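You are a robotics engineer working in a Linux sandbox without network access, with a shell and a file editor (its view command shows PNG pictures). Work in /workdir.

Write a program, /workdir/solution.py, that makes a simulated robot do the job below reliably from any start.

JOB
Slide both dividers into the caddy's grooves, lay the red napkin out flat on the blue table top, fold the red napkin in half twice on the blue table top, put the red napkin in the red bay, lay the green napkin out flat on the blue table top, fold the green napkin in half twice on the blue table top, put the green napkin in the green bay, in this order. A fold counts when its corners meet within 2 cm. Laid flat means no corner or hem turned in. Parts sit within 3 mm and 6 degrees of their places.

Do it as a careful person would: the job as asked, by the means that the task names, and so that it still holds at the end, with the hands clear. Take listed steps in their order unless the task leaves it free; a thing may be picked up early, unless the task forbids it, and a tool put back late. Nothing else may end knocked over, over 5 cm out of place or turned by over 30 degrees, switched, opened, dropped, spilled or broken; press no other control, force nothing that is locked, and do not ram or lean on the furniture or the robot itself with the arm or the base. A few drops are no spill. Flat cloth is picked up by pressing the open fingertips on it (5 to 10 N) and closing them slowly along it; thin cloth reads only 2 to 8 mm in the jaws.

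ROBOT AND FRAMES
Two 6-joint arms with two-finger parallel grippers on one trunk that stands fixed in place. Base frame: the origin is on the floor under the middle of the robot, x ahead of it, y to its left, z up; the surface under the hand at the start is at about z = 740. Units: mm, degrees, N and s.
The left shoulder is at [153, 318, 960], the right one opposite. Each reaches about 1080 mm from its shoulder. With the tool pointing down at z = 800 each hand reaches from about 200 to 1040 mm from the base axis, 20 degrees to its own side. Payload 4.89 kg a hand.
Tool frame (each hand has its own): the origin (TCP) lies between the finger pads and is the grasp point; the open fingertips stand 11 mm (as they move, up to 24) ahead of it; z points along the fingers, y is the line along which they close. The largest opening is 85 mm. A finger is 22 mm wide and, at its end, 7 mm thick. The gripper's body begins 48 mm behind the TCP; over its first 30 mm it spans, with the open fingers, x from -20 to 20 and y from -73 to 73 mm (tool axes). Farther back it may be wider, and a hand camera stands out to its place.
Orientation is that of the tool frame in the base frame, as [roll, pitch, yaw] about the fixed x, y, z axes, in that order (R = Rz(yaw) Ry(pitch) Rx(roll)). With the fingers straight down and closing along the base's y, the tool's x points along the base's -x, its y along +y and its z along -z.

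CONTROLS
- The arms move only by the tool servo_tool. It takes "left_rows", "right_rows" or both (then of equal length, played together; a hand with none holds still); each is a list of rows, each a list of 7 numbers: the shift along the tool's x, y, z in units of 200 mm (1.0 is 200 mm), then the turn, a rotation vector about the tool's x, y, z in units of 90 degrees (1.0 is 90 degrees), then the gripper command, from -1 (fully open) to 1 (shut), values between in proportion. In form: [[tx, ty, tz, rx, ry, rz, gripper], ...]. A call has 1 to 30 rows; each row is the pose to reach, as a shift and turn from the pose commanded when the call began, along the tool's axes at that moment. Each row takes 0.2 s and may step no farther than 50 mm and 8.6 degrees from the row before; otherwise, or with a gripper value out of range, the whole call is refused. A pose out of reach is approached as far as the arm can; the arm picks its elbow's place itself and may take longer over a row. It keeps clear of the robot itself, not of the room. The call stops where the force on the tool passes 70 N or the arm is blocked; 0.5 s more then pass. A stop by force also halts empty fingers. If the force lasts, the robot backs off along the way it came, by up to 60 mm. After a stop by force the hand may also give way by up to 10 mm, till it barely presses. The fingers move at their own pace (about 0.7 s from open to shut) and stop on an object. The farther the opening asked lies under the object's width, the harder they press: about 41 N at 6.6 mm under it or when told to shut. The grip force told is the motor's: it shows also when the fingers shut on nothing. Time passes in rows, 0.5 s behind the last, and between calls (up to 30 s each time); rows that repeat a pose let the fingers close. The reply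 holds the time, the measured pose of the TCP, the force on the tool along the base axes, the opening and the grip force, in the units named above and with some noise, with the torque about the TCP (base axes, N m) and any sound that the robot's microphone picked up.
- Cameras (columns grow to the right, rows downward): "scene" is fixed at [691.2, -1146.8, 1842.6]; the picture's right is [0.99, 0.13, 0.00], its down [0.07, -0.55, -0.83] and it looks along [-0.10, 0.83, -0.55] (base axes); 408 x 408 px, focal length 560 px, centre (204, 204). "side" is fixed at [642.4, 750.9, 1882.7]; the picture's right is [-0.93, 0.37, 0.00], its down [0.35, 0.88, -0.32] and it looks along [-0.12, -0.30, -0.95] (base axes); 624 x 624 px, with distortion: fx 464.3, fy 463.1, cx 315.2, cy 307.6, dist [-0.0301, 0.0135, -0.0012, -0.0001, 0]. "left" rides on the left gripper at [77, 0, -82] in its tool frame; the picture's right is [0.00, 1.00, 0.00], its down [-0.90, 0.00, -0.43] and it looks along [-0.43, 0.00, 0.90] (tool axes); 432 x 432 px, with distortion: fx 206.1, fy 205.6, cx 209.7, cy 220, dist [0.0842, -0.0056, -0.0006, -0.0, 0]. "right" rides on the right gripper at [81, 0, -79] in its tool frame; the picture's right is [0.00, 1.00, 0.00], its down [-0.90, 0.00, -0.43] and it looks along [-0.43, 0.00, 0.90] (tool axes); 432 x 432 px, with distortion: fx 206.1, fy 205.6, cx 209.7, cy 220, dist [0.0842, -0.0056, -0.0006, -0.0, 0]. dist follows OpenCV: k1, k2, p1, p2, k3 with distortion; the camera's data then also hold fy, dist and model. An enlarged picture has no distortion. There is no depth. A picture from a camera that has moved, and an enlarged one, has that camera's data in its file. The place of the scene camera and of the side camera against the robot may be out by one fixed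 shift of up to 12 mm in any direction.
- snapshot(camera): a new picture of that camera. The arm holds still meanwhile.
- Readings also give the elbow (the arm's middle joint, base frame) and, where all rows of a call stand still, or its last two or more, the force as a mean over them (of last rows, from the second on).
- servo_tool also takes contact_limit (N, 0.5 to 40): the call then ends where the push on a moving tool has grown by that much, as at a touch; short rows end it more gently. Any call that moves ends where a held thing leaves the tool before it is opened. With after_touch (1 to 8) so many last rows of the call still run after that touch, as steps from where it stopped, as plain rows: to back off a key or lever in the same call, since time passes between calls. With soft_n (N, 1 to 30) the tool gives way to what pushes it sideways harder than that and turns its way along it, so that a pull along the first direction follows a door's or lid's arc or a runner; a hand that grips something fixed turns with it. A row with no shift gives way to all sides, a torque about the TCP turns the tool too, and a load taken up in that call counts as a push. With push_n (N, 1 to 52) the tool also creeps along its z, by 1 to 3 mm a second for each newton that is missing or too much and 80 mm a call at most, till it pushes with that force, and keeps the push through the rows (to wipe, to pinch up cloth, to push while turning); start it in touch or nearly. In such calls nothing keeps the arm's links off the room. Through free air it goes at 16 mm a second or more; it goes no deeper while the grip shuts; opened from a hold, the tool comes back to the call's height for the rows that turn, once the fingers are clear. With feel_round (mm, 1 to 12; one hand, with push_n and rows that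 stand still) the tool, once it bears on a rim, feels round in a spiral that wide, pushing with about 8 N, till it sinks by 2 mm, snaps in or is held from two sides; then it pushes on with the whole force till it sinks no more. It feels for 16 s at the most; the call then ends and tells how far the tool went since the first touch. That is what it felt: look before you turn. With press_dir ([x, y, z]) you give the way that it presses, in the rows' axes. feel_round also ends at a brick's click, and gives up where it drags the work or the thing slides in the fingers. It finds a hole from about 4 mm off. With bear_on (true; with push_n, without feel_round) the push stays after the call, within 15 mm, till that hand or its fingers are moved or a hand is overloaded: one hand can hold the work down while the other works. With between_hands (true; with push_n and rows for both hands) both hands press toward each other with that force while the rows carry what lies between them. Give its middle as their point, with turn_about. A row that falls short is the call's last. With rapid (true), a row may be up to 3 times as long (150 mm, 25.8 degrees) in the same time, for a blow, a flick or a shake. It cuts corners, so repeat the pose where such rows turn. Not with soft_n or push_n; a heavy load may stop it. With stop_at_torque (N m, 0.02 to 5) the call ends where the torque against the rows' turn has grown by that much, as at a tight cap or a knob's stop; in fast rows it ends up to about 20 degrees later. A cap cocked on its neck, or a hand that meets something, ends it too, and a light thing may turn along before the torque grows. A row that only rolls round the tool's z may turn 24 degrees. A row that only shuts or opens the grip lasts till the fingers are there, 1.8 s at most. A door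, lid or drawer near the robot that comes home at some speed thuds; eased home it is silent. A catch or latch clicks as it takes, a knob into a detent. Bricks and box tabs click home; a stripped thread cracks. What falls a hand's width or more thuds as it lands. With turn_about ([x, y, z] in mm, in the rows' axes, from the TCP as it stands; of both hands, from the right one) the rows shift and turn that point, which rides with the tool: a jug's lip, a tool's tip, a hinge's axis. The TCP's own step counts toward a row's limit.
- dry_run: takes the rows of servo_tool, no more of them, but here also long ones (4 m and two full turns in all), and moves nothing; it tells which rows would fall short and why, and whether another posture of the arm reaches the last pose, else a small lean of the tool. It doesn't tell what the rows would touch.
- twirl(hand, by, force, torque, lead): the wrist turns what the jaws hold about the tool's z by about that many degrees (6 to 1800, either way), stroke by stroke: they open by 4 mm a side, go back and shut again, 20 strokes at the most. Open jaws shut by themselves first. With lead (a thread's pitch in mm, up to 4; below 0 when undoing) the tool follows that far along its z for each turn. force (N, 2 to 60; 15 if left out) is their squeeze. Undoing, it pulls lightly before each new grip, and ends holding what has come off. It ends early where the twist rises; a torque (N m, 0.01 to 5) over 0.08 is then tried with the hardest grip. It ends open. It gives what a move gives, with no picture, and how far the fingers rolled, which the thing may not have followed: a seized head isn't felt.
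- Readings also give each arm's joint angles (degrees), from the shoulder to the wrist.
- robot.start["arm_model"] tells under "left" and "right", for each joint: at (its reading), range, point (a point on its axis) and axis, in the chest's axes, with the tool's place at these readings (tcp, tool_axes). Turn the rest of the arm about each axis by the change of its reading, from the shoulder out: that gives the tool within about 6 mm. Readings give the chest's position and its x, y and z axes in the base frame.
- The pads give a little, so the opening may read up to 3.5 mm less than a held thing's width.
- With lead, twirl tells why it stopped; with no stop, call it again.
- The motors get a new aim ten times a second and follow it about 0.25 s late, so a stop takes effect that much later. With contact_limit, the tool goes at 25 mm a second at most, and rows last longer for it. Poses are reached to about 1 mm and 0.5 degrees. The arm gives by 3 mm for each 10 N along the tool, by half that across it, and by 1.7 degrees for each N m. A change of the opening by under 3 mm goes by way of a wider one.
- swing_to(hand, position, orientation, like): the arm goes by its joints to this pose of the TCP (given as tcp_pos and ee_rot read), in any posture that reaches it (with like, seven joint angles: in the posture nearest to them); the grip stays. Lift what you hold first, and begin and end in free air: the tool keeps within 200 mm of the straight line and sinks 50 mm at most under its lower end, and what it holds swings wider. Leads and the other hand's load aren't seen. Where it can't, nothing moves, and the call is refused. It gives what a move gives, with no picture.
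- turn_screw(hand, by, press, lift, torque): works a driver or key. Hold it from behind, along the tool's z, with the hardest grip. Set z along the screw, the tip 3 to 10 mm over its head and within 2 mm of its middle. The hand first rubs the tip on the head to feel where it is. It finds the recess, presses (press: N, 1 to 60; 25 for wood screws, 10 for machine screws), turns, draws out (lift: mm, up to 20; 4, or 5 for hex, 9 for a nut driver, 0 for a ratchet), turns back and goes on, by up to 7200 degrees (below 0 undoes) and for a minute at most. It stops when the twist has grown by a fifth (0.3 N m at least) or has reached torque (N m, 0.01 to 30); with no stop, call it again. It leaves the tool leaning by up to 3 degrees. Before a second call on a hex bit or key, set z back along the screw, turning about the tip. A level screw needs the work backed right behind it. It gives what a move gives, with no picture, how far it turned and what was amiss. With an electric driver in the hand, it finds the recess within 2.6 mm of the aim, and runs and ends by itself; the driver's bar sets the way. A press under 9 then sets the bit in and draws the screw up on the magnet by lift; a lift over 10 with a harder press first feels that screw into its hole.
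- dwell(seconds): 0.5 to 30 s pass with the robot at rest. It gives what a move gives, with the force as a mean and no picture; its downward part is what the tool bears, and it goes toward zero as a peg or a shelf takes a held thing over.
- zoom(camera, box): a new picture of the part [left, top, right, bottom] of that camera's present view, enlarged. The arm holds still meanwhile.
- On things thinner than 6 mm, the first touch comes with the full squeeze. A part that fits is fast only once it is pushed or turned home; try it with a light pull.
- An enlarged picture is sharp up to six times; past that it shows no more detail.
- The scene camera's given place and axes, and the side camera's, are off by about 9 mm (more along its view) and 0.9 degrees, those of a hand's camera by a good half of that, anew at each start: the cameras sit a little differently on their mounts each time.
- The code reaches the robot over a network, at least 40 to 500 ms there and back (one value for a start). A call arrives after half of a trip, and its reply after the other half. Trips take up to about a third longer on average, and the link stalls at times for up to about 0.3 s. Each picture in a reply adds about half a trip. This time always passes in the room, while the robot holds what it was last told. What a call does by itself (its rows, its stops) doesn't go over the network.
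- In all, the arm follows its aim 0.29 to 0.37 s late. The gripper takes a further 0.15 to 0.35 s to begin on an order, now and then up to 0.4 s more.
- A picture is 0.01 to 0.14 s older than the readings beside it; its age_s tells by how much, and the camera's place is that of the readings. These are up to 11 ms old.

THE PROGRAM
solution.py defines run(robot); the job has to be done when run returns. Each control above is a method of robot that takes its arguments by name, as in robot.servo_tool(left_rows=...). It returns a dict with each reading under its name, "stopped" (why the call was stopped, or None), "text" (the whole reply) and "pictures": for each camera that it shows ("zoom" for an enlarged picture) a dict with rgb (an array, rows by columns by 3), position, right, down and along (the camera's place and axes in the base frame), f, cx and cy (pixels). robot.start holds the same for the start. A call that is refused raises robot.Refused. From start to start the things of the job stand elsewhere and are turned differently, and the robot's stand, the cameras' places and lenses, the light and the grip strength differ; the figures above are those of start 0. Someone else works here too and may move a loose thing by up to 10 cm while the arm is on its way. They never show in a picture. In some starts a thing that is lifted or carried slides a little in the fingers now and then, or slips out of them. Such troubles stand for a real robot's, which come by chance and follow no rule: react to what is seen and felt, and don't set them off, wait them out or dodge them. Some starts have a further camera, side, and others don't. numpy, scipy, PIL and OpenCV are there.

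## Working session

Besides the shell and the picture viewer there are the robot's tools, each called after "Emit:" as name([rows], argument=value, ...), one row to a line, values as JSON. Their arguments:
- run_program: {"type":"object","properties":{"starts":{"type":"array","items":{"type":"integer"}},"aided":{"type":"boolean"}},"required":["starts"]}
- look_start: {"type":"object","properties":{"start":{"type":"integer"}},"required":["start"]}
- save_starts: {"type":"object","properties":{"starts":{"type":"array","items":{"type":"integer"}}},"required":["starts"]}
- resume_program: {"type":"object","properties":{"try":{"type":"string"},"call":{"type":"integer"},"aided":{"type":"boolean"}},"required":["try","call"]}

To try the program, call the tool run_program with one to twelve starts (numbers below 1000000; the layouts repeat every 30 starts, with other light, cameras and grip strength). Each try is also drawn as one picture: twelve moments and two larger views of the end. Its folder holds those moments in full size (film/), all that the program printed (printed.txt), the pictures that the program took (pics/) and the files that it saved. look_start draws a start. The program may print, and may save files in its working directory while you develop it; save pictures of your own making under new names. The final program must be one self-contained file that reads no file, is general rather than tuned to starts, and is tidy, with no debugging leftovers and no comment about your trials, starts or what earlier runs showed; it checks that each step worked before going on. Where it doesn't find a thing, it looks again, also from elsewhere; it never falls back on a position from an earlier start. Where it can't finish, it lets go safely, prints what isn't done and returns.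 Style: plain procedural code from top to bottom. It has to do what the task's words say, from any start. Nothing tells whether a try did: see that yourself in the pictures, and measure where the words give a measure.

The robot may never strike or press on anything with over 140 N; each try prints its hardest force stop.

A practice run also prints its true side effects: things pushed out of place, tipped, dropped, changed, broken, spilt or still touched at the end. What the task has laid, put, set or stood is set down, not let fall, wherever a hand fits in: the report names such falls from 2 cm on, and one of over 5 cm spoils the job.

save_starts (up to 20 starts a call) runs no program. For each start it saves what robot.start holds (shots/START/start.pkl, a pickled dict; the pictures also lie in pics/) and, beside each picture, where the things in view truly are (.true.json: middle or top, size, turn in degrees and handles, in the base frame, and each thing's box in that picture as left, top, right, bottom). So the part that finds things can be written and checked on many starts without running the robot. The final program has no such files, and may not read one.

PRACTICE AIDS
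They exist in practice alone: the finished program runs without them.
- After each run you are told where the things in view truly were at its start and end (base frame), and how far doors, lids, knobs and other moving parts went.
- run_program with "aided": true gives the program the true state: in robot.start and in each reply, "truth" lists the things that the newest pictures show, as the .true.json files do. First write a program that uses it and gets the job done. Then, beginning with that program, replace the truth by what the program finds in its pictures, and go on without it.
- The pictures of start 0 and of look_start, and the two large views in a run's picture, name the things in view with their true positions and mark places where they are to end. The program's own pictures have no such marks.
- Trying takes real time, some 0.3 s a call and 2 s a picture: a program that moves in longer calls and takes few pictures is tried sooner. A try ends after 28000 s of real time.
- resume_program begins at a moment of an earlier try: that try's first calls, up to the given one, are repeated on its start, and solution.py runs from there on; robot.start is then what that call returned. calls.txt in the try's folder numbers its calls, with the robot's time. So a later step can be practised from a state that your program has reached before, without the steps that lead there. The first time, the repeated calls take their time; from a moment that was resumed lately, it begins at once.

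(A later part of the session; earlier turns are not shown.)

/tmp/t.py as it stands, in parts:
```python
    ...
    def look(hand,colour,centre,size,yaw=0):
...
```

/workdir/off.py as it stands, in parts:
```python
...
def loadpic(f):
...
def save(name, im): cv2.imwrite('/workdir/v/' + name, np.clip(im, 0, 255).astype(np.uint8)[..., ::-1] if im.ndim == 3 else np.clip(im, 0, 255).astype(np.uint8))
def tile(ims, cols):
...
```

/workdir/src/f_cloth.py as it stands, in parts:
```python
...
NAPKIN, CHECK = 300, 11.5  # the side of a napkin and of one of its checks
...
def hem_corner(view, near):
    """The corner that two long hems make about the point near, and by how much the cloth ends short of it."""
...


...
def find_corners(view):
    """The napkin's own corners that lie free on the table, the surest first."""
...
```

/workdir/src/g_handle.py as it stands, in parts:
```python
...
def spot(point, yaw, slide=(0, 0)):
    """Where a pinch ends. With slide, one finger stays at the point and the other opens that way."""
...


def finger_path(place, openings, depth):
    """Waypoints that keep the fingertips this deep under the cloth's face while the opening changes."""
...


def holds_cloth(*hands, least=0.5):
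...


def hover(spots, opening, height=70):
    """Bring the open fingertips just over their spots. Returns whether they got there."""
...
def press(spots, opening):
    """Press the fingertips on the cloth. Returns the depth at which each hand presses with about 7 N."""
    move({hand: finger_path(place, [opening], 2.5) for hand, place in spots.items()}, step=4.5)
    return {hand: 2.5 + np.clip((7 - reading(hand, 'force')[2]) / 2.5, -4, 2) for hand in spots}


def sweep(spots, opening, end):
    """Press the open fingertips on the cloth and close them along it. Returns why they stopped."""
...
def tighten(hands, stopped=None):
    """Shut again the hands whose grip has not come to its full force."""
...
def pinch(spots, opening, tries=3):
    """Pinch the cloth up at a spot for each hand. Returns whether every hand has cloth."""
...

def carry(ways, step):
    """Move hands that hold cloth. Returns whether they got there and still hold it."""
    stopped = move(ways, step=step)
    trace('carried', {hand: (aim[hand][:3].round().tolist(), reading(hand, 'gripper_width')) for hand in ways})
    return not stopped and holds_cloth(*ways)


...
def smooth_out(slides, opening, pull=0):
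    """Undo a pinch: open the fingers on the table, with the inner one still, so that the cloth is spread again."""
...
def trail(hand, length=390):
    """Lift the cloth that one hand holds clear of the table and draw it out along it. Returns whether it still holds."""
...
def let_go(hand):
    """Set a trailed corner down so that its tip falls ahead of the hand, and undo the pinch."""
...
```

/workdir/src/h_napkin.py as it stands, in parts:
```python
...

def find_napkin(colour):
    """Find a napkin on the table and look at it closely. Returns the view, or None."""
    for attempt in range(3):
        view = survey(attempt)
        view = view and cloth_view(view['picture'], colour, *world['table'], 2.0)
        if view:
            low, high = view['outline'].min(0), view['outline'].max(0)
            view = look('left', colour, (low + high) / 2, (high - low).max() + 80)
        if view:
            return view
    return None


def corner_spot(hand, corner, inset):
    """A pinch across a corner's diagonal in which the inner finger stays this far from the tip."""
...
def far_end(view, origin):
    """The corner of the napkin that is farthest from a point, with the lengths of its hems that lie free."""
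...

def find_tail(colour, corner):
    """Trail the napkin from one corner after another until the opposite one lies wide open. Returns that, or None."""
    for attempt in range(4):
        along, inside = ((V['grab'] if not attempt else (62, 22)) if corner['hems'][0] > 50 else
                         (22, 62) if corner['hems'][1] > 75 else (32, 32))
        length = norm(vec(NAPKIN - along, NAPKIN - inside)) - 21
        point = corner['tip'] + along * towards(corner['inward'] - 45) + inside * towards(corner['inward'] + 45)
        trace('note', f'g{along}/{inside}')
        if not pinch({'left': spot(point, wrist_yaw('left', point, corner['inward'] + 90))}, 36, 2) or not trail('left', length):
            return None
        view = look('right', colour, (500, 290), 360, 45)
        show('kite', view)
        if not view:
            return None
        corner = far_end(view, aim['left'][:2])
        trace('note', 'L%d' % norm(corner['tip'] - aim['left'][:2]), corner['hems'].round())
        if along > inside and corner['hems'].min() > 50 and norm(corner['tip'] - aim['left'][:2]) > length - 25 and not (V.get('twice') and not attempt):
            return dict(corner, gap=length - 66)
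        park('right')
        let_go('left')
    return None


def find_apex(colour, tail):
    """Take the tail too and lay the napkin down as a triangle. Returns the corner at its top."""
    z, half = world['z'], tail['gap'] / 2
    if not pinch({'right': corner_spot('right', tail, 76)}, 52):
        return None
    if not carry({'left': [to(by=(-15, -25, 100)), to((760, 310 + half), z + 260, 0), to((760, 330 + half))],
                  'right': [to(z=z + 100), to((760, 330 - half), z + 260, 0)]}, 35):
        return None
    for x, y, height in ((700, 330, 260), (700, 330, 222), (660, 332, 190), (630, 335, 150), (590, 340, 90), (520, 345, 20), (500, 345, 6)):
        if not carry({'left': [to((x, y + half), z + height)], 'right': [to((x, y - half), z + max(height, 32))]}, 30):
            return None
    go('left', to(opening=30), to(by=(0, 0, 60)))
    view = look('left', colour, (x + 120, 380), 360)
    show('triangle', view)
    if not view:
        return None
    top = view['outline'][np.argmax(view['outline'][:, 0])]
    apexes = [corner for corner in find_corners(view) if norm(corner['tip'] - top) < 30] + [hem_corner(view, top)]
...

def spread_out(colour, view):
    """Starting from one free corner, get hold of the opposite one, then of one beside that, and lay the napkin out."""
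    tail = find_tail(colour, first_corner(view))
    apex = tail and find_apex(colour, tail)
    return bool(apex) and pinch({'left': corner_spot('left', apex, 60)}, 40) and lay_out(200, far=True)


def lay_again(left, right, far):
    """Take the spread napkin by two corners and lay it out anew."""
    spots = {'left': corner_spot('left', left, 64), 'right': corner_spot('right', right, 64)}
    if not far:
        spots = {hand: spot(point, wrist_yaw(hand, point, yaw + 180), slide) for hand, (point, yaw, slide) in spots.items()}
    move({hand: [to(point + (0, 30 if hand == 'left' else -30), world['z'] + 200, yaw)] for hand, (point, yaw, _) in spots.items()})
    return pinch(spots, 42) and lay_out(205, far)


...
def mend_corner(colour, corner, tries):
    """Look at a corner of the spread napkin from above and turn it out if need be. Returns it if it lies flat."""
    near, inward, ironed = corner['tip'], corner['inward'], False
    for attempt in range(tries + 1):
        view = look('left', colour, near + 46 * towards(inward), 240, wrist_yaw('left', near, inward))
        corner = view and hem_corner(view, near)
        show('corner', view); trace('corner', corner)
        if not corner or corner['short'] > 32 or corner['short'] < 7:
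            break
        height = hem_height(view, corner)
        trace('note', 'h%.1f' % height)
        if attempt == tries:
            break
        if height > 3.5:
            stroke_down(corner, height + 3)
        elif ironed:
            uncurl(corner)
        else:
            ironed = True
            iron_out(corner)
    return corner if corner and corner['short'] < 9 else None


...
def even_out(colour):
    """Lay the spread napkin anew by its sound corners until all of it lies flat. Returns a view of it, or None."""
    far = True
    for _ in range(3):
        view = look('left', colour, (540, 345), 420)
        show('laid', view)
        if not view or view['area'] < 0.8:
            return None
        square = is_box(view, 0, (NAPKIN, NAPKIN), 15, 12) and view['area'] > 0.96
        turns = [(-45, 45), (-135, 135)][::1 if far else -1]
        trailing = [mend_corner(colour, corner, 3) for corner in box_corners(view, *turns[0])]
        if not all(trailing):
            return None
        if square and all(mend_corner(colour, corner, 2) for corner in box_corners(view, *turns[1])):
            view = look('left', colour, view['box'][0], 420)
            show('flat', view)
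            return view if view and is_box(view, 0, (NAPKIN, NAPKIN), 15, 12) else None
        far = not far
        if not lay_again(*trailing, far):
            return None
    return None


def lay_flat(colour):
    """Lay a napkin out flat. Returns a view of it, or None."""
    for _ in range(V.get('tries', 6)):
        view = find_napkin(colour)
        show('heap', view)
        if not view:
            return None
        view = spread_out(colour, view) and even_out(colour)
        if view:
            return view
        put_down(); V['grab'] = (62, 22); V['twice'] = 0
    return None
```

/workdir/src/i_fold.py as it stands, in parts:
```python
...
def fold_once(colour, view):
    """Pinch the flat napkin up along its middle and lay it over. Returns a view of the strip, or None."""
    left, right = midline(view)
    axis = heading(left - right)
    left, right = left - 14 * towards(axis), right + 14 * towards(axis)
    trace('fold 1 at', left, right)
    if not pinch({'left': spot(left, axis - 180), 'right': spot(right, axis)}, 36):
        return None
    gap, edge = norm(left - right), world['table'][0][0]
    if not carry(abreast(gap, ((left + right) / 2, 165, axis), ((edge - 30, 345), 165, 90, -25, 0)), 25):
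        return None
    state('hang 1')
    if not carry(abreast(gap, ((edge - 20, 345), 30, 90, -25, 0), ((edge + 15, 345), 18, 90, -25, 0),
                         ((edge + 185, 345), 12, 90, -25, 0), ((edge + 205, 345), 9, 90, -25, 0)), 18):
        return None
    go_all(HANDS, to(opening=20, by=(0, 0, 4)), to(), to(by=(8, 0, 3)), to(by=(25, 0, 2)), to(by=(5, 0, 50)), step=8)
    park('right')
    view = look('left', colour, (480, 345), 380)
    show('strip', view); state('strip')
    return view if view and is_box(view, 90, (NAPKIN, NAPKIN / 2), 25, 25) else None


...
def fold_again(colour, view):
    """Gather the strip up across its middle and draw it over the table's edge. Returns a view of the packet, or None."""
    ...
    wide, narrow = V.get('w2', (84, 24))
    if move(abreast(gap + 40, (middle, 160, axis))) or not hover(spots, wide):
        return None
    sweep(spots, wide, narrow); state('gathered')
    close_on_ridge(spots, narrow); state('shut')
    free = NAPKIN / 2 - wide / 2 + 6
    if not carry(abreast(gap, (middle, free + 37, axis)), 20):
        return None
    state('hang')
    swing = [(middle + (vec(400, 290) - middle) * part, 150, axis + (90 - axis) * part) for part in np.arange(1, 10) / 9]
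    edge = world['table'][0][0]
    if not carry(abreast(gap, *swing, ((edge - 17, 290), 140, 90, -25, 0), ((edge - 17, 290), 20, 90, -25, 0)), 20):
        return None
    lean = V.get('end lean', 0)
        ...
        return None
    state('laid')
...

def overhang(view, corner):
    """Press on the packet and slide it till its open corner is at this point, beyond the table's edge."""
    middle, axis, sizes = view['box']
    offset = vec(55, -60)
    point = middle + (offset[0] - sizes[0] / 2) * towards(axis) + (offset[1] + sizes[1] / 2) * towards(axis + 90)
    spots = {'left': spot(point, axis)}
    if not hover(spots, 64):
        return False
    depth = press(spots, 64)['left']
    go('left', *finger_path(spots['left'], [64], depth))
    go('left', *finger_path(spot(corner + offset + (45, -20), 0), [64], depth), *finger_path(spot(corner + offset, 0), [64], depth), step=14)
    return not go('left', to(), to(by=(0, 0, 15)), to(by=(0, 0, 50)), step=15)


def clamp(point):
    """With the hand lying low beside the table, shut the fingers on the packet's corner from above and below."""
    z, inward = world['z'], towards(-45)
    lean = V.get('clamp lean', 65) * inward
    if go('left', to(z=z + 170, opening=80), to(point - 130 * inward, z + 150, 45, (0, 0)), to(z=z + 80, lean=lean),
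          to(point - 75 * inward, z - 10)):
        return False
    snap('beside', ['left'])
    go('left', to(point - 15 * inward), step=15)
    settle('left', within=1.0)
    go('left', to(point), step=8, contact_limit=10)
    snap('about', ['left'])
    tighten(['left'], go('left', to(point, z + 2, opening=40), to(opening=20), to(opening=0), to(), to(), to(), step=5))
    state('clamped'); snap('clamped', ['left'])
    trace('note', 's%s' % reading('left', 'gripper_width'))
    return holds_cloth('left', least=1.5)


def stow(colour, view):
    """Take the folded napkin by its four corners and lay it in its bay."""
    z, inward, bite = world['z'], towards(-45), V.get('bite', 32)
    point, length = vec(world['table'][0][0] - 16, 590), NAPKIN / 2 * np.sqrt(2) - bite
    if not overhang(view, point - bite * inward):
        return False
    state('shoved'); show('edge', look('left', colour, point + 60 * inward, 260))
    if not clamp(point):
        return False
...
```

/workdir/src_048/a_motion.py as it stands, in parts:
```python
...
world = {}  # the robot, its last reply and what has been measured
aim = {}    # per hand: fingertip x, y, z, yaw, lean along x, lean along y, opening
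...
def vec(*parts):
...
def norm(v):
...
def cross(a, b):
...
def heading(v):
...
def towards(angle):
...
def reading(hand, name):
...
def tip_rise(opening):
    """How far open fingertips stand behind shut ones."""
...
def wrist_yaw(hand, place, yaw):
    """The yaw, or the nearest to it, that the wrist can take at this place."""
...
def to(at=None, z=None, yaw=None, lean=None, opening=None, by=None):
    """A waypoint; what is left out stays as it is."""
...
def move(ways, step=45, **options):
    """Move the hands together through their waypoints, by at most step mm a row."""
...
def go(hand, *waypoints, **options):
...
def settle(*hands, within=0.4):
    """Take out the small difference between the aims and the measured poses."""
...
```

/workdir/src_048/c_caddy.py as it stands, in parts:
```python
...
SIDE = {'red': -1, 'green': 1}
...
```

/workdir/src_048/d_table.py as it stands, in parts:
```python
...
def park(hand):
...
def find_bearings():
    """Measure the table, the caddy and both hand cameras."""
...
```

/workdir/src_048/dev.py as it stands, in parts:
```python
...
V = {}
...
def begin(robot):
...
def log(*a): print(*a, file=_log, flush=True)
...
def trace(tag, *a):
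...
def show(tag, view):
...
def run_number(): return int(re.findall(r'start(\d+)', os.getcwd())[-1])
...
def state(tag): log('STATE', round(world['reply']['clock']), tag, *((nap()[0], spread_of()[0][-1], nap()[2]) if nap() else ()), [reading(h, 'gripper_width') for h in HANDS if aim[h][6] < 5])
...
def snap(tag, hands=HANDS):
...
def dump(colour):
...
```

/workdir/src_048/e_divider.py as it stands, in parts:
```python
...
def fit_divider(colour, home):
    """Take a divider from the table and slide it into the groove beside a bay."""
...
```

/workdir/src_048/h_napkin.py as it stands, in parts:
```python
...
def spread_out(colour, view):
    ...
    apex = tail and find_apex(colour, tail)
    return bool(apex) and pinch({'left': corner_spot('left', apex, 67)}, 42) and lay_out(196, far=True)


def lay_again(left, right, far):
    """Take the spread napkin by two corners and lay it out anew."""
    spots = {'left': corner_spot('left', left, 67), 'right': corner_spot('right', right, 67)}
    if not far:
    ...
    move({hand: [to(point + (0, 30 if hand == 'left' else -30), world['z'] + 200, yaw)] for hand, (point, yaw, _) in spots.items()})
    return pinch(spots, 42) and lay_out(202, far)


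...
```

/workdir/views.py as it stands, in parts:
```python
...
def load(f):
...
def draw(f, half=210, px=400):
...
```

View /workdir/v/a.png

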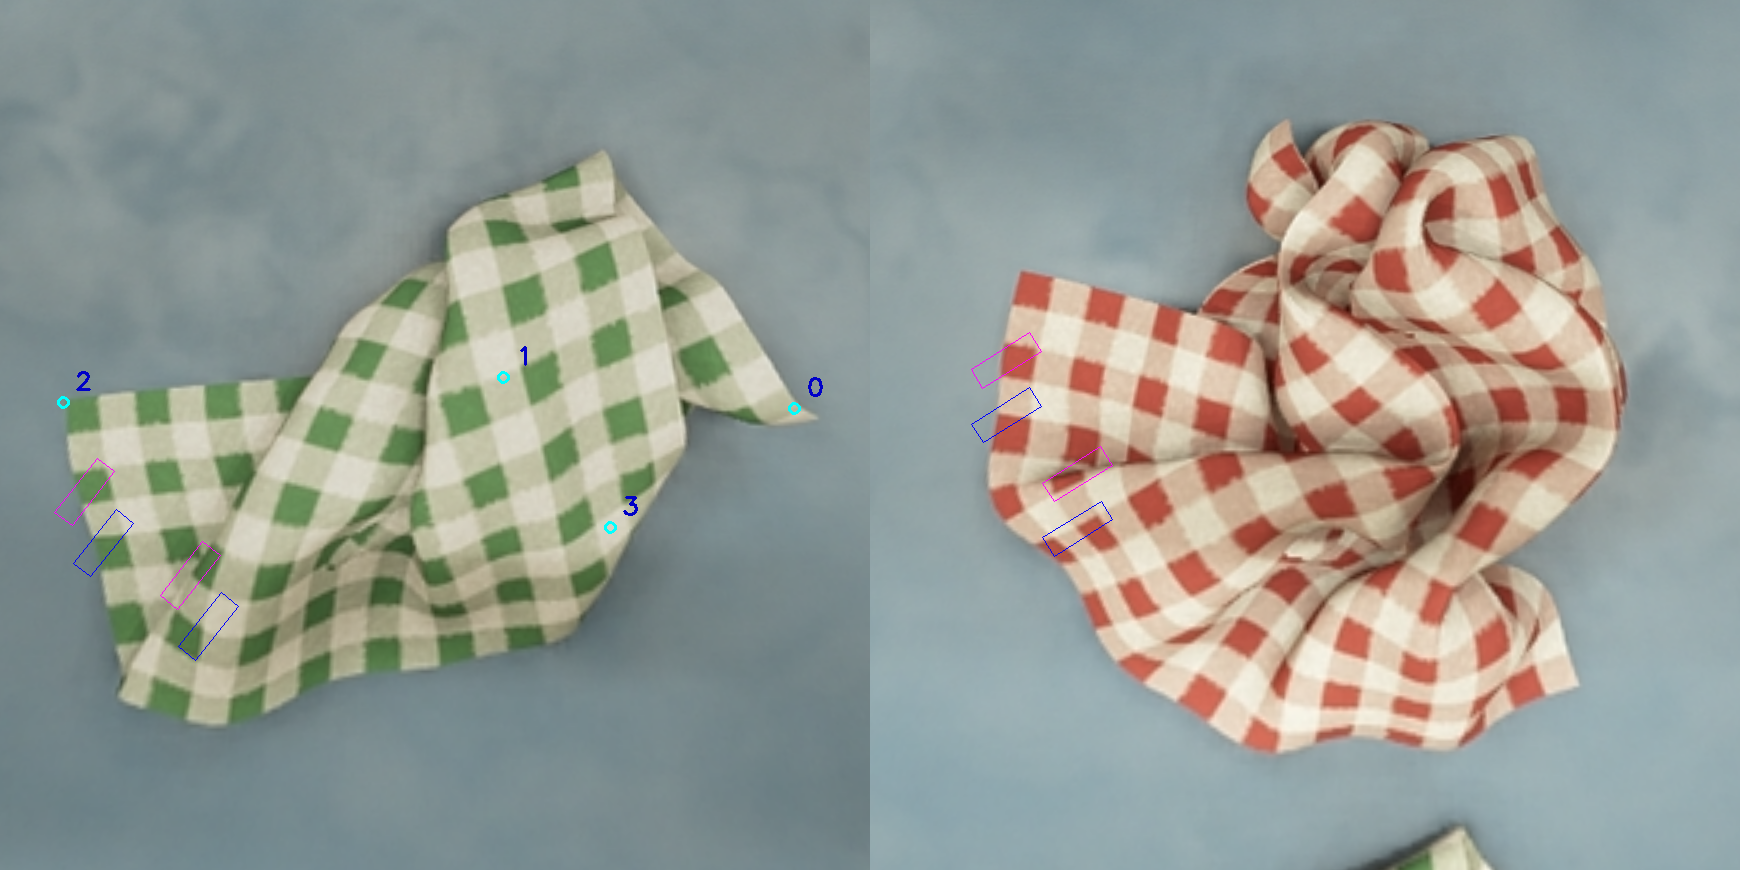

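```bash
cd /workdir; python3 brief.py 047 | grep -A3 "^#[0-9]*g" | cut -c1-330 | head -60; cat > /tmp/g.py <<'E'
import sys; A=sys.argv[:]; sys.argv=['x']; __name__='m'; exec(open('/workdir/views.py').read())
run,colour=A[1],A[2]; ims=[]
for s in A[6:]:
    row=[]
    for t in A[3].split(','):
        fs=[f for f in sorted(glob.glob(f'/workdir/runs/{run}_start{s}/*_{t}.pkl')) if pickle.load(open(f,'rb'))['colour']==colour]
        row.append(draw(fs[0],230,int(A[5])) if fs else np.zeros((int(A[5]),int(A[5]),3),np.uint8))
    ims+=row
save('a.png',tile(ims,int(A[4])))
E
python3 /tmp/g.py 047 green kite,triangle,laid 6 320 12 13 14 15 16 17 18 19 20 21 22 23 && echo ok
```

```text
#12g 15_heap@507:.26 p4.6 16_kite:.16 p1.5 17_tria:.29 PUT 
     18_heap@592:.35 p0.0 p0.0 p8.0 19_kite:.26 p1.6 20_tria:.75 STOP:reach leftthe arm would meet the oth PUT STOP:reach rightthe arm would meet the ot STOP:reach rightthe arm would meet the ot
#13r 01_heap@156:.33 p2.5 02_kite:.25 p1.7 03_tria:.55 p4.2 STOP:slip PUT 
     04_heap@273:.29 p3.9 05_kite:.13 p2.4 06_tria:.47 p2.1 07_laid:1.02 c1 c2 c1 c1 12_flat:1.02 p1.9/2.1 13_stri@450:.53 <1,3> STOP:force 14_pack:.28 <<43>> 15_bay:None <<87>> 
#13g 16_heap@561:.27 p3.9 17_kite:.17 p3.8 18_tria:.33 PUT 
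     19_heap@643:.34 p2.9 20_kite:.04 PUT
#14r 01_heap@139:.33 p1.9 02_kite:.24 p0.0 p2.1 03_tria:.58 p1.7 04_laid:1.02 c6 c23 R c21 R c22 c1 c1 11_flat:1.02 p2.0/1.9 12_stri@332:.53 <3,39> STOP:slip 13_pack:.28 <<40>> 14_bay:None <<159>> 
#14g 15_heap@429:.26 p3.7 16_kite:.19 p1.6 17_tria:.56 p2.1 18_laid:1.0 c6 c15 R c15 R c15 c2 c10 R c5 26_flat:1.01 p2.4/1.9 27_stri@644:.52 <9,24> STOP:slip 28_pack:.27 <<30>> 29_bay:None <<68>>
#15r 01_heap@159:.33 p1.9 02_kite:.28 p1.6 03_tria:.57 p1.3 STOP:slip PUT 
     04_heap@265:.35 p4.3 05_kite:.03 PUT PUT p2.4 
#15g 06_heap@357:.26 p3.6 STOP:slip STOP:slip 07_kite:.13 p0.9 p2.0 08_tria:.55 p1.4 STOP:reach rightthe arm would meet the ot PUT STOP:reach leftthe arm would meet the oth 
     09_heap@476:.64 p1.6 10_kite:.32 PUT
#16r 01_heap@153:.33 p2.0 02_kite:.27 p0.4 p2.2 03_tria:.57 p1.5 04_laid:.98 c7 c23 U1.3 c1 c2 c2 10_flat:1.0 p2.1/1.5 11_stri@362:.55 <13,34> 12_pack:.3 <<112>> 13_bay:None <<92>> 
#16g 14_heap@454:.26 p5.6 15_kite:.14 p1.7 16_tria:.22 PUT 
     17_heap@534:.26 p0.0 p1.7 18_kite:.23 p0.2 p1.8 19_tria:.58 p1.7 20_laid:1.02 c4 c4 c1 c1 25_flat:1.02 p2.0/2.2 26_stri@712:.53 <5,7> 27_pack:.27 <<21>> 28_bay:None <<22>>
#17r 01_heap@166:.33 p2.2 02_kite:.23 p0.0 p2.5 03_tria:.61 p1.7 04_laid:1.02 c10 R c3 c1 c3 c2 10_flat:1.03 p1.9/1.9 11_stri@364:.53 <4,7> STOP:slip 12_pack:.28 <<10>> 13_bay:None <<10>> 
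#17g 14_heap@466:.26 p0.0 p2.5 15_kite:.22 p0.9 p2.4 16_tria:.52 p1.8 17_laid:.96 c24 R c26 R c23 c12 R c12 R c12 c1 c9 26_flat:.96 p2.1/3.4 27_stri@739:.54 <32,39> 28_pack:.27 <<57>> 29_bay:None <<91>>
#18r 01_heap@166:.33 p2.0 02_kite:.26 p1.8 03_tria:.56 p1.6 PUT 
     04_heap@267:.32 p2.1 05_kite:.1 PUT PUT p6.9 
#18g 06_heap@368:.26 p0.3 p2.5 07_kite:.1 p8.0 08_tria:.26 PUT 
     09_heap@473:.31 p0.2 p2.3 10_kite:.18 p2.2 11_tria:.51 p2.0 12_laid:1.01 c2 c18 R c19 R c19 c0 c3 19_flat:1.02 p2.1/1.9 20_stri@696:.52 <3,33> 21_pack:.29 <<42>> 22_bay:None <<50>>
#19r 01_heap@147:.33 p2.0 02_kite:.24 p0.0 p7.4 03_tria:.57 p1.6 04_laid:1.02 c3 c5 c1 c3 09_flat:1.02 p1.8/1.5 10_stri@324:.53 <2,15> STOP:slip 11_pack:.28 <<22>> 12_bay:None <<27>> 
#19g 13_heap@422:.26 p6.5 14_kite:.08 PUT 
     15_heap@477:.3 p0.5 p1.8 16_kite:.15 p0.8 p1.5 17_tria:.51 p2.3 18_laid:.59
#20r 01_heap@144:.33 p1.9 02_kite:.27 p0.1 p4.2 03_tria:.55 p1.6 04_laid:.99 c10 R c7 c24 R c23 R c21 c1 c4 12_flat:1.01 p2.1/1.9 13_stri@362:.53 <7,32> 14_pack:.28 <<39>> 15_bay:None <<94>> 
#20g 16_heap@470:.26 p0.0 p4.4 17_kite:.14 p2.2 18_tria:.24 PUT 
     19_heap@561:.25 p8.4 20_kite:.28 p2.3 21_tria:.56 p0.0 p4.8 22_laid:.92
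#21r 01_heap@136:.33 p2.0 02_kite:.23 p1.8 03_tria:.56 p1.7 04_laid:1.02 c8 c15 R c15 R c15 c2 c2 11_flat:1.02 p1.8/3.5 12_stri@324:.53 <1,24> 13_pack:.26 <<32>> 14_bay:None <<46>> 
#21g 15_heap@417:.26 p3.8 16_kite:.07 PUT 
     17_heap@461:.28 p1.9 18_kite:.08 p2.1 19_tria:.49 p2.1 20_laid:.75
#22r 01_heap@236:.33 p1.8 02_kite:.24 p1.2 03_tria:.57 p1.7 STOP:slip PUT 
     04_heap@327:.3 p1.6 05_kite:None PUT PUT p10.5 
#22g 06_heap@398:.26 p6.8 07_kite:.12 p5.3 08_tria:.23 PUT 
     09_heap@479:.24 p0.0 p0.0 p0.0 PUT
#23r 01_heap@267:.33 p2.0 02_kite:.16 PUT 
     03_heap@313:.33 p4.6 04_kite:.1 PUT PUT p1.5 
#23g 05_heap@395:.26 p4.5 06_kite:.1 PUT 
     07_heap@452:.36 p1.9 08_kite:.19 p2.1 09_tria:.49 p0.0 p1.5 10_laid:1.0 c16 R c9 U1.9 c16 c1 c7 c4 17_flat:1.0 p0.1/1.9 p1.1 18_stri@679:.51 <3,22> 19_pack:.27 <<27>> 20_bay:None <<44>>
ok
```

View /workdir/v/a.png

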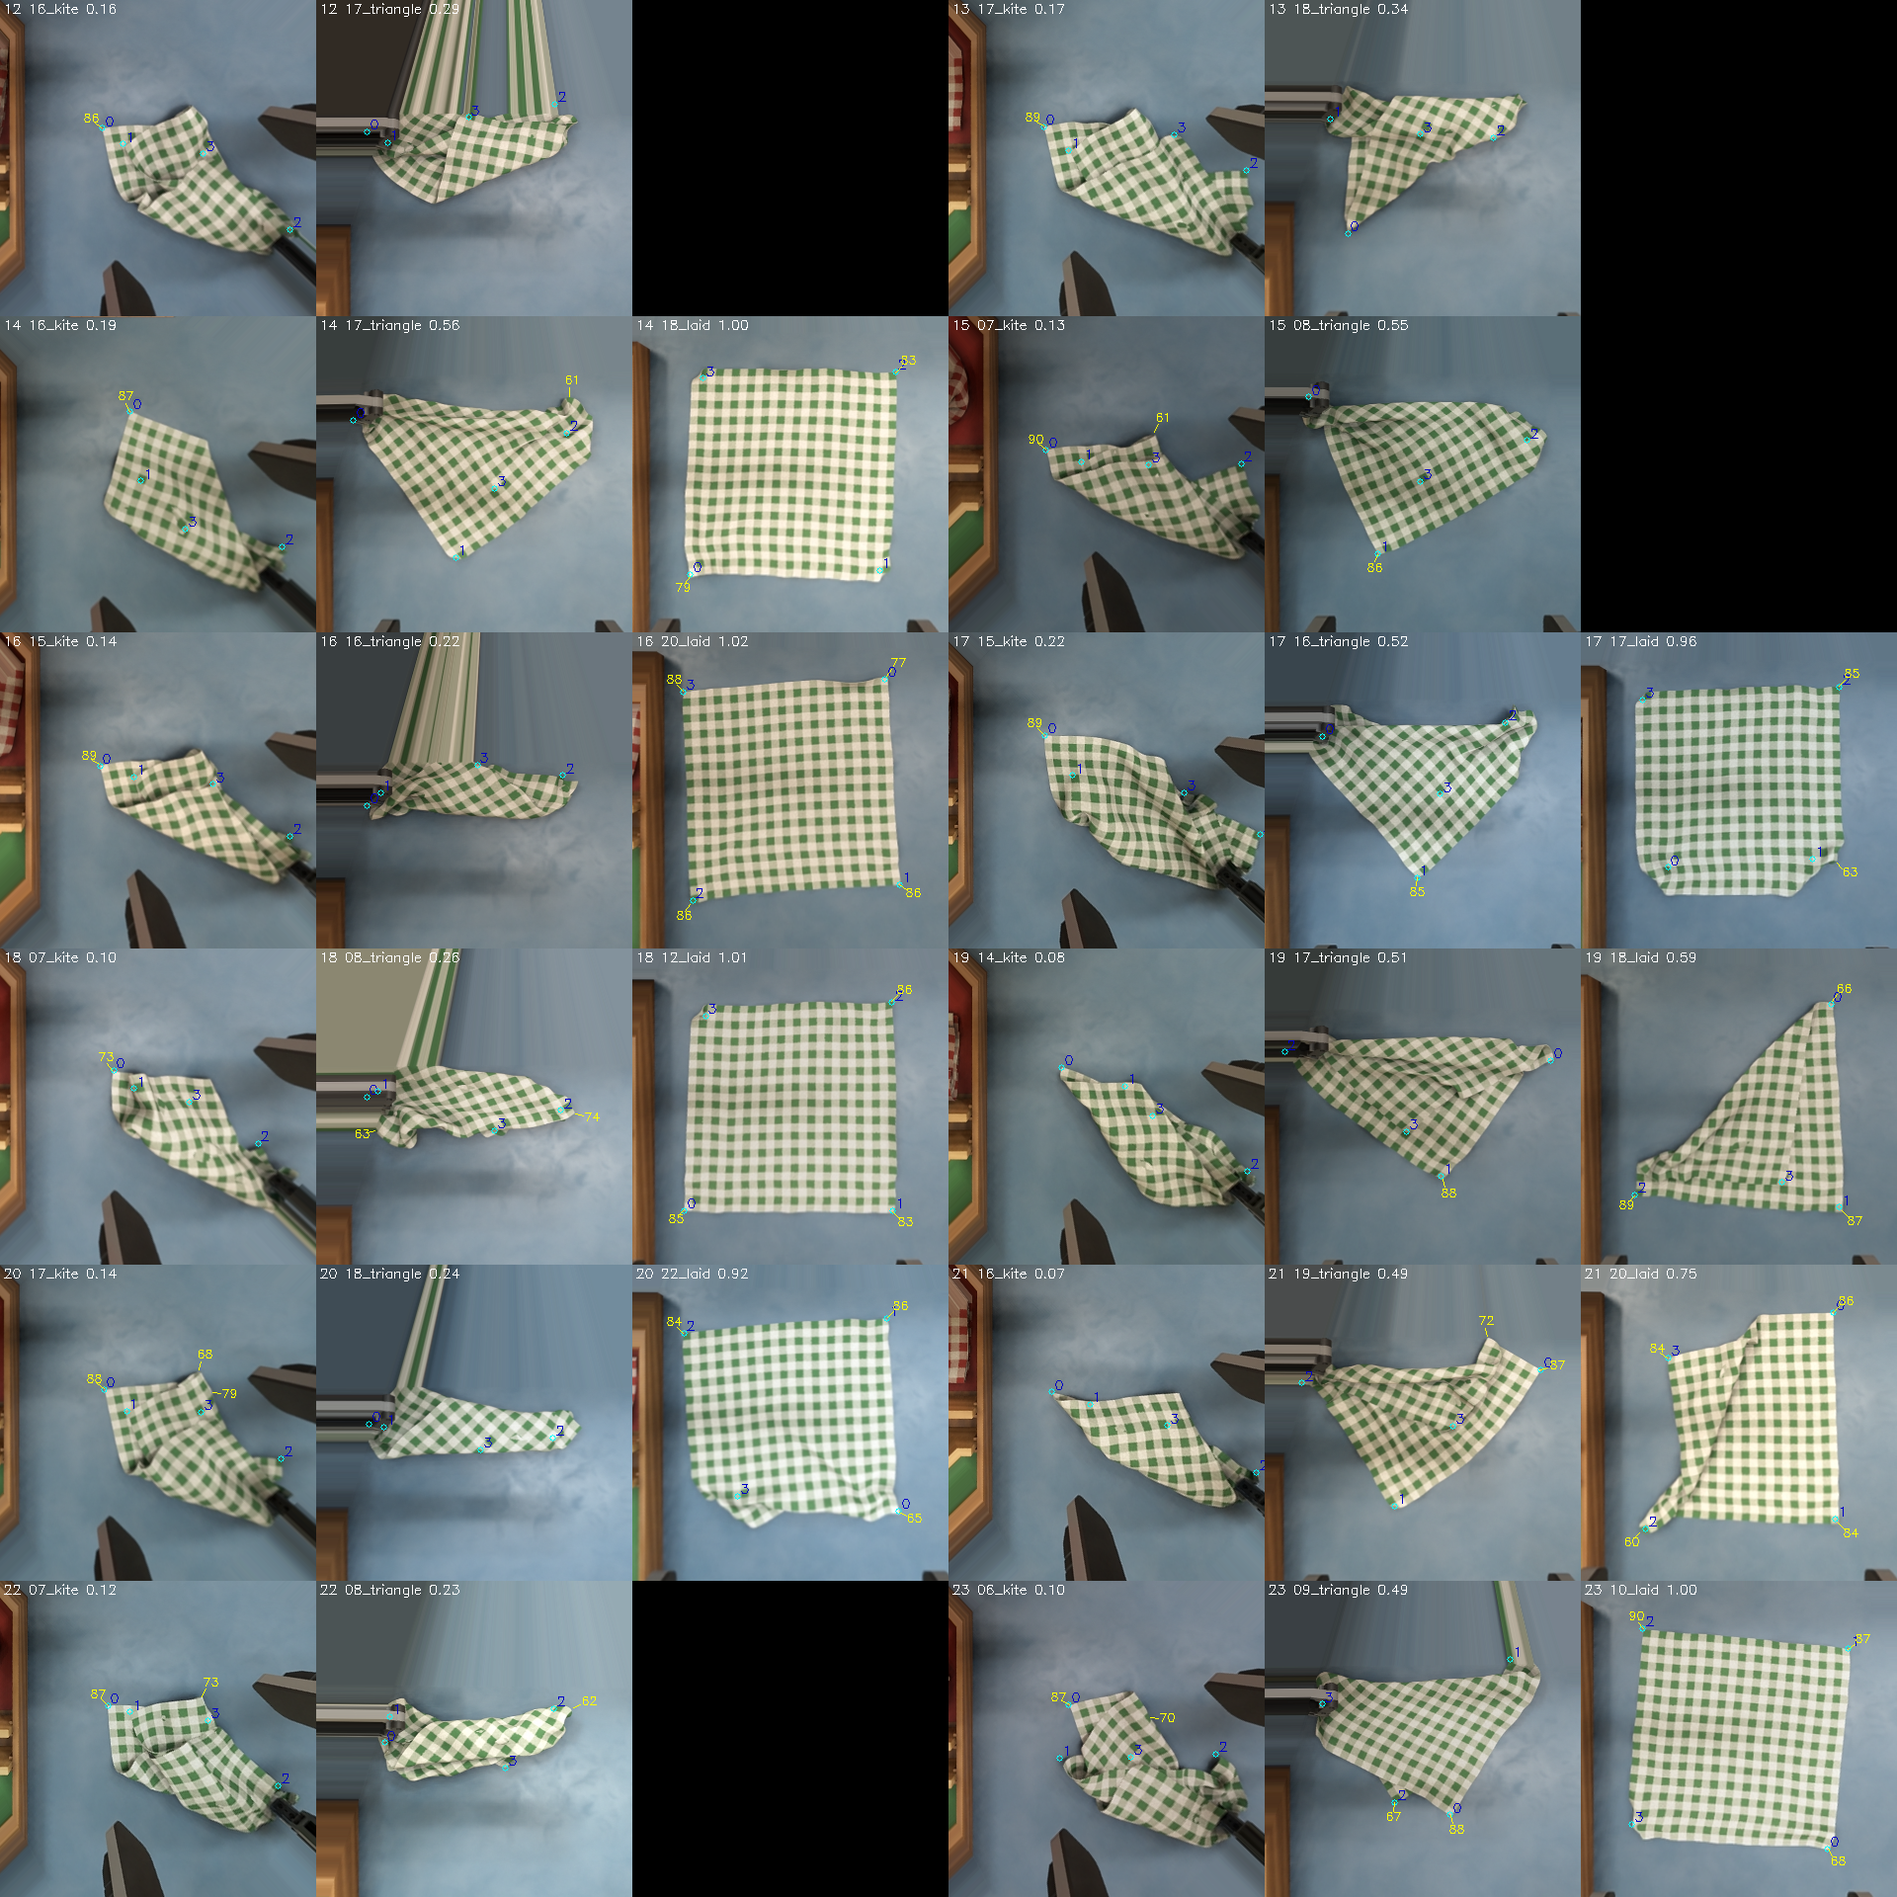

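```bash
cd /workdir; cp -r src src_049; cp e.py src_049/e_049.txt; python3 - <<'E'
import re
def sub(f, a, b, n=1):
    s=open(f).read(); assert s.count(a)>=1, (f,a); open(f,'w').write(s.replace(a,b) if n==0 else s.replace(a,b,n))
g='src/g_handle.py'; h='src/h_napkin.py'; i='src/i_fold.py'
sub(g, """    move({hand: finger_path(place, [opening], 2.5) for hand, place in spots.items()}, step=4.5)
""", """    move({hand: finger_path(place, [opening], 2.5) for hand, place in spots.items()}, step=4.5)
    for hand, place in spots.items(): trace('note', 'd%d' % (-1000 * cross(towards(place[1] + 90), vec(reading(hand, 'ft_torque')[:2])) / max(2, reading(hand, 'force')[2]) * (np.sign(towards(place[1] + 90) @ -place[2]) or 1)))
""")
sub(g, "def carry(ways, step):", '''def plough(point, inward, opening):
    """Pin a corner with the outer finger, push what lies on it back with the inner one, and pinch it up."""
    yaw, ahead = wrist_yaw('left', point, inward + 90), towards(inward)
    place = spot(point - opening / 2 * ahead, yaw, ahead)
    if not hover({'left': place}, 6):
        return False
    path = finger_path(place, [6, *range(6, opening + V.get('extra', 10), 5), opening + V.get('extra', 10), opening, opening], 1)
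    go('left', *[dict(waypoint, lean=V.get('lead', 2) * ahead) for waypoint in path], step=4.5)
    tighten(['left'], sweep({'left': spot(point, yaw)}, opening, 0))
    if holds_cloth('left', least=1.0):
        return True
    go('left', to(opening=opening), to(by=(0, 0, 20)))
    return pinch({'left': spot(point + 4 * ahead, yaw)}, opening + 6, 1)


def carry(ways, step):''')
s=open(h).read()
a=s.index('def find_tail'); b=s.index('def spread_out')
s=s[:a]+'''def find_tail(colour, corner):
    """Trail the napkin from one corner after another until the opposite one lies free. Returns that, or None."""
    for attempt in range(3):
        along, inside = V['grab'] if corner['hems'][0] > 50 else V['grab'][::-1] if corner['hems'][1] > 75 else (40, 40)
        length = norm(vec(NAPKIN - along, NAPKIN - inside)) - 21
        point = corner['tip'] + along * towards(corner['inward'] - 45) + inside * towards(corner['inward'] + 45)
        trace('note', f'g{along}/{inside}')
        if not (plough(point, corner['inward'], 36) if V['plough'] else pinch({'left': spot(point, wrist_yaw('left', point, corner['inward'] + 90))}, 36, 2)) or not trail('left', length):
            return None
        view = look('right', colour, (500, 290), 360, 45)
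        show('kite', view)
        if not view:
            return None
        corner = far_end(view, aim['left'][:2])
        found = norm(corner['tip'] - aim['left'][:2])
        trace('note', 'L%d' % found, corner['hems'].round())
        if found > length - 30 and corner['hems'].min() > 25:
            return dict(corner, gap=min(found, length) - 66)
        park('right')
        let_go('left')
    return None


def find_apex(colour, tail):
    """Take the tail too and lay the napkin down as a triangle. Returns the corner at its top."""
    z, half = world['z'], tail['gap'] / 2
    if not pinch({'right': corner_spot('right', tail, 76)}, 52):
        return None
    if not carry({'left': [to(by=(-15, -25, 100)), to((760, 310 + half), z + 260, 0), to((760, 330 + half))],
                  'right': [to(z=z + 100), to((760, 330 - half), z + 260, 0)]}, 35):
        return None
    for x, y, height in ((700, 330, 260), (700, 330, 222), (660, 332, 190), (630, 335, 150), (590, 340, 90), (520, 345, 20), (500, 345, 6)):
        if not carry({'left': [to((x, y + half), z + height)], 'right': [to((x, y - half), z + height)]}, 30):
            return None
    go('left', to(opening=30), to(by=(0, 0, 60)))
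    view = look('left', colour, (x + 120, 380), 360)
    show('triangle', view)
    if not view:
        return None
    top = view['outline'][np.argmax(view['outline'][:, 0])]
    apexes = [corner for corner in find_corners(view) if norm(corner['tip'] - top) < 30] + [hem_corner(view, top)]
    apexes = [apex for apex in apexes if apex and 205 < norm(apex['tip'] - aim['right'][:2]) < 300]
    trace('apexes', apexes)
    return apexes[0] if apexes else None


def lay_out(gap, far):
    """Lift the napkin by two corners and draw it out, so that these end at its far side or at its near side."""
    z, edge = world['z'], world['table'][0][0]
    turn, start = (45, 400) if far else (135, 700)
    between = aim['left'][:2] - aim['right'][:2]
    halfway = aim['right'][:2] + np.clip(norm(between), 180, gap - 6) * towards((heading(between) + 90) / 2)
    if not carry({'left': [to(halfway, z + 125), to((start, LANE + gap / 2), z + 320, -turn)],
                  'right': [to(z=z + 125), to((start, LANE - gap / 2), z + 320, turn)]}, 35):
        return False
    if far:
        way = ((-45, 320, -25), (-40, 130, -25), (50, 90, -20), (265, 60, 0), *V['landing'])
    else:
        way = ((415, 320, 0), (410, 275, 0), (300, 225, 0), (150, 60, 0), (100, 33, 0), (100, 6, 0))
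    if not carry({hand: [to((edge + ahead, LANE + side * gap / 2), z + height, lean=(lean, 0)) for ahead, height, lean in way]
                  for hand, side in (('left', 1), ('right', -1))}, 30):
        return False
    smooth_out({'left': towards(turn), 'right': towards(-turn)}, 50, V['pull'] if far else -V['pull'])
    park('right')
    return True


'''+s[b:]
s=s.replace("corner_spot('left', apex, 60)}, 40) and lay_out(200, far=True)","corner_spot('left', apex, 67)}, 42) and lay_out(196, far=True)")
s=s.replace("corner_spot('left', left, 64), 'right': corner_spot('right', right, 64)","corner_spot('left', left, 67), 'right': corner_spot('right', right, 67)").replace("lay_out(205, far)","lay_out(202, far)")
s=s.replace("if height > 3.5:","if height > 4.9:").replace("(540, 345), 420)","(540, LANE), 420)").replace("; V['grab'] = (62, 22); V['twice'] = 0","")
s=s.replace("def find_napkin(","LANE = 365  # the napkins are laid out along this line, clear of the caddy\n\n\ndef find_napkin(")
open(h,'w').write(s)
s=open(i).read()
a=s.index('def overhang'); b=s.index("    state('hang')\n    turn")
s=s[:a]+'''def overhang(view, corner):
    """Press on the packet and slide it till its open corner is at this point, beyond the table's edge."""
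    middle, axis, sizes = view['box']
    point = middle + (60 - sizes[0] / 2) * towards(axis) + (sizes[1] / 2 - 60) * towards(axis + 90)
    spots = {'left': spot(point, axis - 45)}
    if not hover(spots, 64):
        return False
    depth = press(spots, 64)['left']
    go('left', *finger_path(spots['left'], [64], depth))
    way = [spot(corner + (150, -150), 0), spot(corner + (125, 0), 0), spot(corner + (85, 0), 0)]
    go('left', *[finger_path(place, [64], depth)[0] for place in way], step=14)
    return not go('left', to(), to(by=(0, 0, 15)), to(by=(0, 0, 50)), step=15)


def clamp(point):
    """With the hand lying low beside the table, bring one finger up under the packet's corner and shut the other on it."""
    z, lean = world['z'], V.get('clamp lean', 60)
    along, across = vec(towards(lean - 90)), vec(towards(lean))

    def lower_tip_at(ahead, height, opening):
        x, height = vec(point[0] + ahead, z + height) + tip_rise(opening) * along + opening / 2 * across
        return to((x, point[1]), height, opening=opening)

    if go('left', to(z=z + 170, opening=80), to(point - (50, 0), z + 150, 90, (0, 0)), to(z=z + 80, lean=(lean, 0)),
          lower_tip_at(-70, -45, 80), lower_tip_at(-10, -45, 80)):
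        return False
    settle('left', within=1.0)
    snap('beside', ['left'])
    stopped = go('left', lower_tip_at(0, -38, 80), lower_tip_at(0, 1, 50), to(), step=6)
    state('lifted'); snap('about', ['left'])
    tighten(['left'], stopped or go('left', *[lower_tip_at(0, 1, opening) for opening in range(42, -1, -7)], to(), to(), to()))
    state('clamped'); snap('clamped', ['left'])
    trace('note', 's%s' % reading('left', 'gripper_width'))
    return holds_cloth('left', least=1.5)


def stow(colour, view):
    """Take the folded napkin by its four corners and lay it in its bay."""
    z, inward, bite = world['z'], towards(0), V.get('bite', 30)
    point, length = vec(world['table'][0][0] - 5, 700), NAPKIN / 2 * np.sqrt(2) - bite
    if not overhang(view, point - bite * inward):
        return False
    state('shoved'); show('edge', look('left', colour, point + 60 * inward, 260))
    if not clamp(point):
        return False
    arc = [to(point + length * (1 - np.cos(np.radians(pitch))) * inward, z + length * np.sin(np.radians(pitch)), lean=(90 - pitch) * inward)
           for pitch in (32, 48, 65)]
    if not carry({'left': [*arc, to(point + length * inward, z + length + 70, lean=(0, 0))]}, 25):
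        return False
'''+s[b:]
s=s.replace("(480, 345), 380","(480, LANE), 380").replace("- 30, 345)","- 30, LANE)").replace("- 20, 345)","- 20, LANE)").replace("+ 15, 345)","+ 15, LANE)").replace("185, 345)","185, LANE)").replace("205, 345)","205, LANE)")
open(i,'w').write(s)
E
cat > e.py <<'E'
def run(robot):
    begin(robot); n = run_number(); V['cap'] = 900; V['tries'] = 2
    ok = find_bearings(); trace('bearings', ok, world['caddy'], world['table'].tolist())
    try:
        home = []
        for c in SIDE:
            ok = fit_divider(c, home); trace('fitted', c, ok); home += [c] * ok
        for k, colour in enumerate(SIDE):
            V['colour'] = colour
            V['grab'] = (62, 22); V['plough'] = k or n % 2; V['lead'] = (2, 4)[n // 2 % 2]
            V['landing'], V['pull'] = ((((320, 33, 0), (320, 6, 0)), 10), (((305, 35, 0), (320, 27, 0), (322, 6, 0)), 0))[n // 4 % 3 == 2]
            V['end lean'] = 0; V['w2'] = (84, 24); V['clamp lean'] = (65, 55)[n % 2]; V['bite'] = (28, 36)[n // 2 % 2]; V['iron'] = 2
            log('VARIANT', V)
            view = lay_flat(colour)
            view = view and fold_once(colour, view)
            view = view and fold_again(colour, view)
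            if not (view and stow(colour, view)) and not k: dump(colour)
    except Timeout: print('cap')
E
./mk.sh; cat /tmp/t.py; sed -n 1,80p mock.py; grep -n "def holds_cloth" -A2 src/g_handle.py
```

```text
exec(open('/workdir/mock.py').read())
print(find_bearings(), world['caddy'], world['table'], robot.t)
robot.bars=[]; robot.held=2
for colour,poly in (('red',(490,680,-11,130,170)),('green',(740,660,8,130,170))):
    V['colour']=colour; robot.polys=[poly+(colour,)]; V['grab']=(62,22) if colour=='red' else (45,18); V['clamp lean']=65 if colour=='red' else 55
    view=find_napkin(colour); print(first_corner(view))
    _look=look
    def look(hand,colour,centre,size,yaw=0):
        robot.polys=[(500,330,0,130,130,colour)] if hand=='right' else [(520,345,45,250,250,colour)]
        return _look(hand,colour,centre,size,yaw)
    print(spread_out(colour,view), robot.t); look=_look
    robot.polys=[(552,347,3,300,300,colour)]; view=even_out(colour); print(bool(view))
    for c in box_corners(view,-45,45,135,-135):
        c['short']=12; v=look('left',colour,c['tip']+46*towards(c['inward']),240,wrist_yaw('left',c['tip'],c['inward'])); print('h',hem_height(v,c),end=' '); iron_out(c); stroke_down(c,10); uncurl(c)
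    print(lay_again(*box_corners(view,-45,45),False), lay_again(*box_corners(view,-135,135),True))
    robot.polys=[(478,347,-2,150,300,colour)]; view=fold_once(colour,view); print(bool(view),robot.t)
    robot.held=8; robot.polys=[(476,290,1,150,150,colour)]; view=fold_again(colour,view); print(bool(view),robot.t); robot.held=2
    print(stow(colour,view), robot.t)
    for h in HANDS:
        park('left'); go(h,to((500,300),900,opening=0)); put_down()
    move(abreast(200,((500,345),300,90))); go_all(HANDS,to(opening=0,by=(-200,0,0),lean=(-25,0))); put_down()
"""Kinematic mock: runs solution.py's motion code with a drawn planar scene; reports row limits and reach."""
import sys, os, pickle, numpy as np, cv2
from scipy.spatial.transform import Rotation as R
sys.path.insert(0, '/workdir'); import kin
class Mock:
    class Refused(Exception): pass
    def __init__(s):
        s.start = pickle.load(open('/workdir/shots/0/start.pkl', 'rb')); s.t = 0; s.pose = {}; s.q = {}; s.w = {}; s.held = 2.0; s.cam = {}; s.polys = []; s.bars = [(576, 360, -58, 0), (692, 323, -92, 0)]; s.ik = True
        for h in ('left', 'right'):
            s.pose[h] = (np.array(s.start[h+'_tcp_pos'], float), R.from_euler('xyz', s.start[h+'_ee_rot'], degrees=True).as_matrix()); s.q[h] = np.array(s.start[h+'_joint angles']); s.w[h] = 85
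            p = s.start['pictures'][h]; P, A = s.pose[h]; s.cam[h] = (A.T@(np.array(p['position'])-P), A.T@np.array([p['right'], p['down'], p['along']]).T)
    def reply(s, stopped=None):
        r = dict(clock=s.t, text='', stopped=stopped, pictures={})
        for h, (P, A) in s.pose.items():
            r.update({h+'_tcp_pos': P.tolist(), h+'_ee_rot': R.from_matrix(A).as_euler('xyz', degrees=True).tolist(), h+'_force': [0, 0, 7], h+'_ft_torque': [0, 0, 0], h+'_gripper_width': max(s.w[h], s.held), h+'_grip_force': 41, h+'_joint angles': s.q[h].tolist()})
        return r
    def dwell(s, seconds): s.t += seconds; return s.reply()
    def servo_tool(s, left_rows=None, right_rows=None, **o):
        for h, rows in (('left', left_rows), ('right', right_rows)):
            if not rows: continue
            assert len(rows) <= 30
            P0, A0 = s.pose[h]; bad = None
            for i, r in enumerate(rows):
                P = P0+A0@np.array(r[:3])*200; A = A0@R.from_rotvec(np.array(r[3:6])*90, degrees=True).as_matrix()
                assert np.linalg.norm(P-s.pose[h][0]) <= 50 and R.from_matrix(A.T@s.pose[h][1]).magnitude() <= np.radians(8.6), (h, i)
                s.pose[h] = P, A; s.w[h] = (1-r[6])*42.5
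                if s.ik and (i % 3 == 0 or i == len(rows)-1):
                    s.q[h], e, pts = kin.ik(h, P, A, s.q[h])
                    if e > 3 or abs(s.q[h][6]) > 168: bad = (h, round(s.t), P.round(), s.q[h].round(), round(e, 1))
            if bad: print('REACH', *bad)
        if left_rows and right_rows: assert len(left_rows) == len(right_rows)
        s.t += 0.2*len(left_rows or right_rows)+0.8
        return s.reply()
    def zoom(s, camera, box):
        P, A = s.pose[camera]; C, B = P+A@s.cam[camera][0], A@s.cam[camera][1]; k = 432/(box[2]-box[0]); f = 206*k; cx, cy = (210-box[0])*k, (220-box[1])*k
        u, v = np.meshgrid(np.arange(432)+.5, np.arange(432)+.5); d = np.dstack([(u-cx)/f, (v-cy)/f, np.ones_like(u)])@B.T
        def at(z): return C[:2]+d[..., :2]*(z-C[2])/d[..., 2:]
        im = np.full((432, 432, 3), (190, 130, 80), np.uint8); p = at(740)
        im[((p > (329, -92)) & (p < (887, 852))).all(-1)] = (110, 140, 165)
        p = at(746)-(589, 45); im[(abs(p) < (230, 108)).all(-1)] = (170, 120, 70)
        m = (abs(p[..., 0]) > 34.4) & (abs(p) < (217.7, 95.6)).all(-1); im[m & (p[..., 0] < 0)] = (190, 60, 55); im[m & (p[..., 0] > 0)] = (70, 130, 70)
        for x, y, a, lying in s.bars:
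            p = (at(750 if lying else 792)-(x, y))@R.from_euler('z', a, degrees=True).as_matrix()[:2, :2]; im[(abs(p) < (99, 26 if lying else 5)).all(-1)] = (215, 170, 115)
        for x, y, a, sx, sy, col in s.polys:
            p = (at(741)-(x, y))@R.from_euler('z', a, degrees=True).as_matrix()[:2, :2]+(sx/2, sy/2); m = ((p > 0) & (p < (sx, sy))).all(-1); n = ((p//11.54) % 2).sum(-1).astype(int)
            im[m] = np.array({'red': [(235, 220, 205), (220, 175, 160), (190, 80, 70)], 'green': [(235, 225, 205), (180, 195, 165), (85, 135, 80)]}[col])[n[m]]
        s.t += 0.5
        return dict(pictures=dict(zoom=dict(rgb=cv2.GaussianBlur(im, (0, 0), .6), position=C, right=B[:, 0], down=B[:, 1], along=B[:, 2], f=f, cx=cx, cy=cy)))
os.chdir('/tmp'); exec(open('/workdir/solution.py').read())
robot = Mock(); begin(robot)
15:def holds_cloth(*hands, least=0.5):
16-    return all(reading(hand, 'gripper_width') > least for hand in hands)
17-
```

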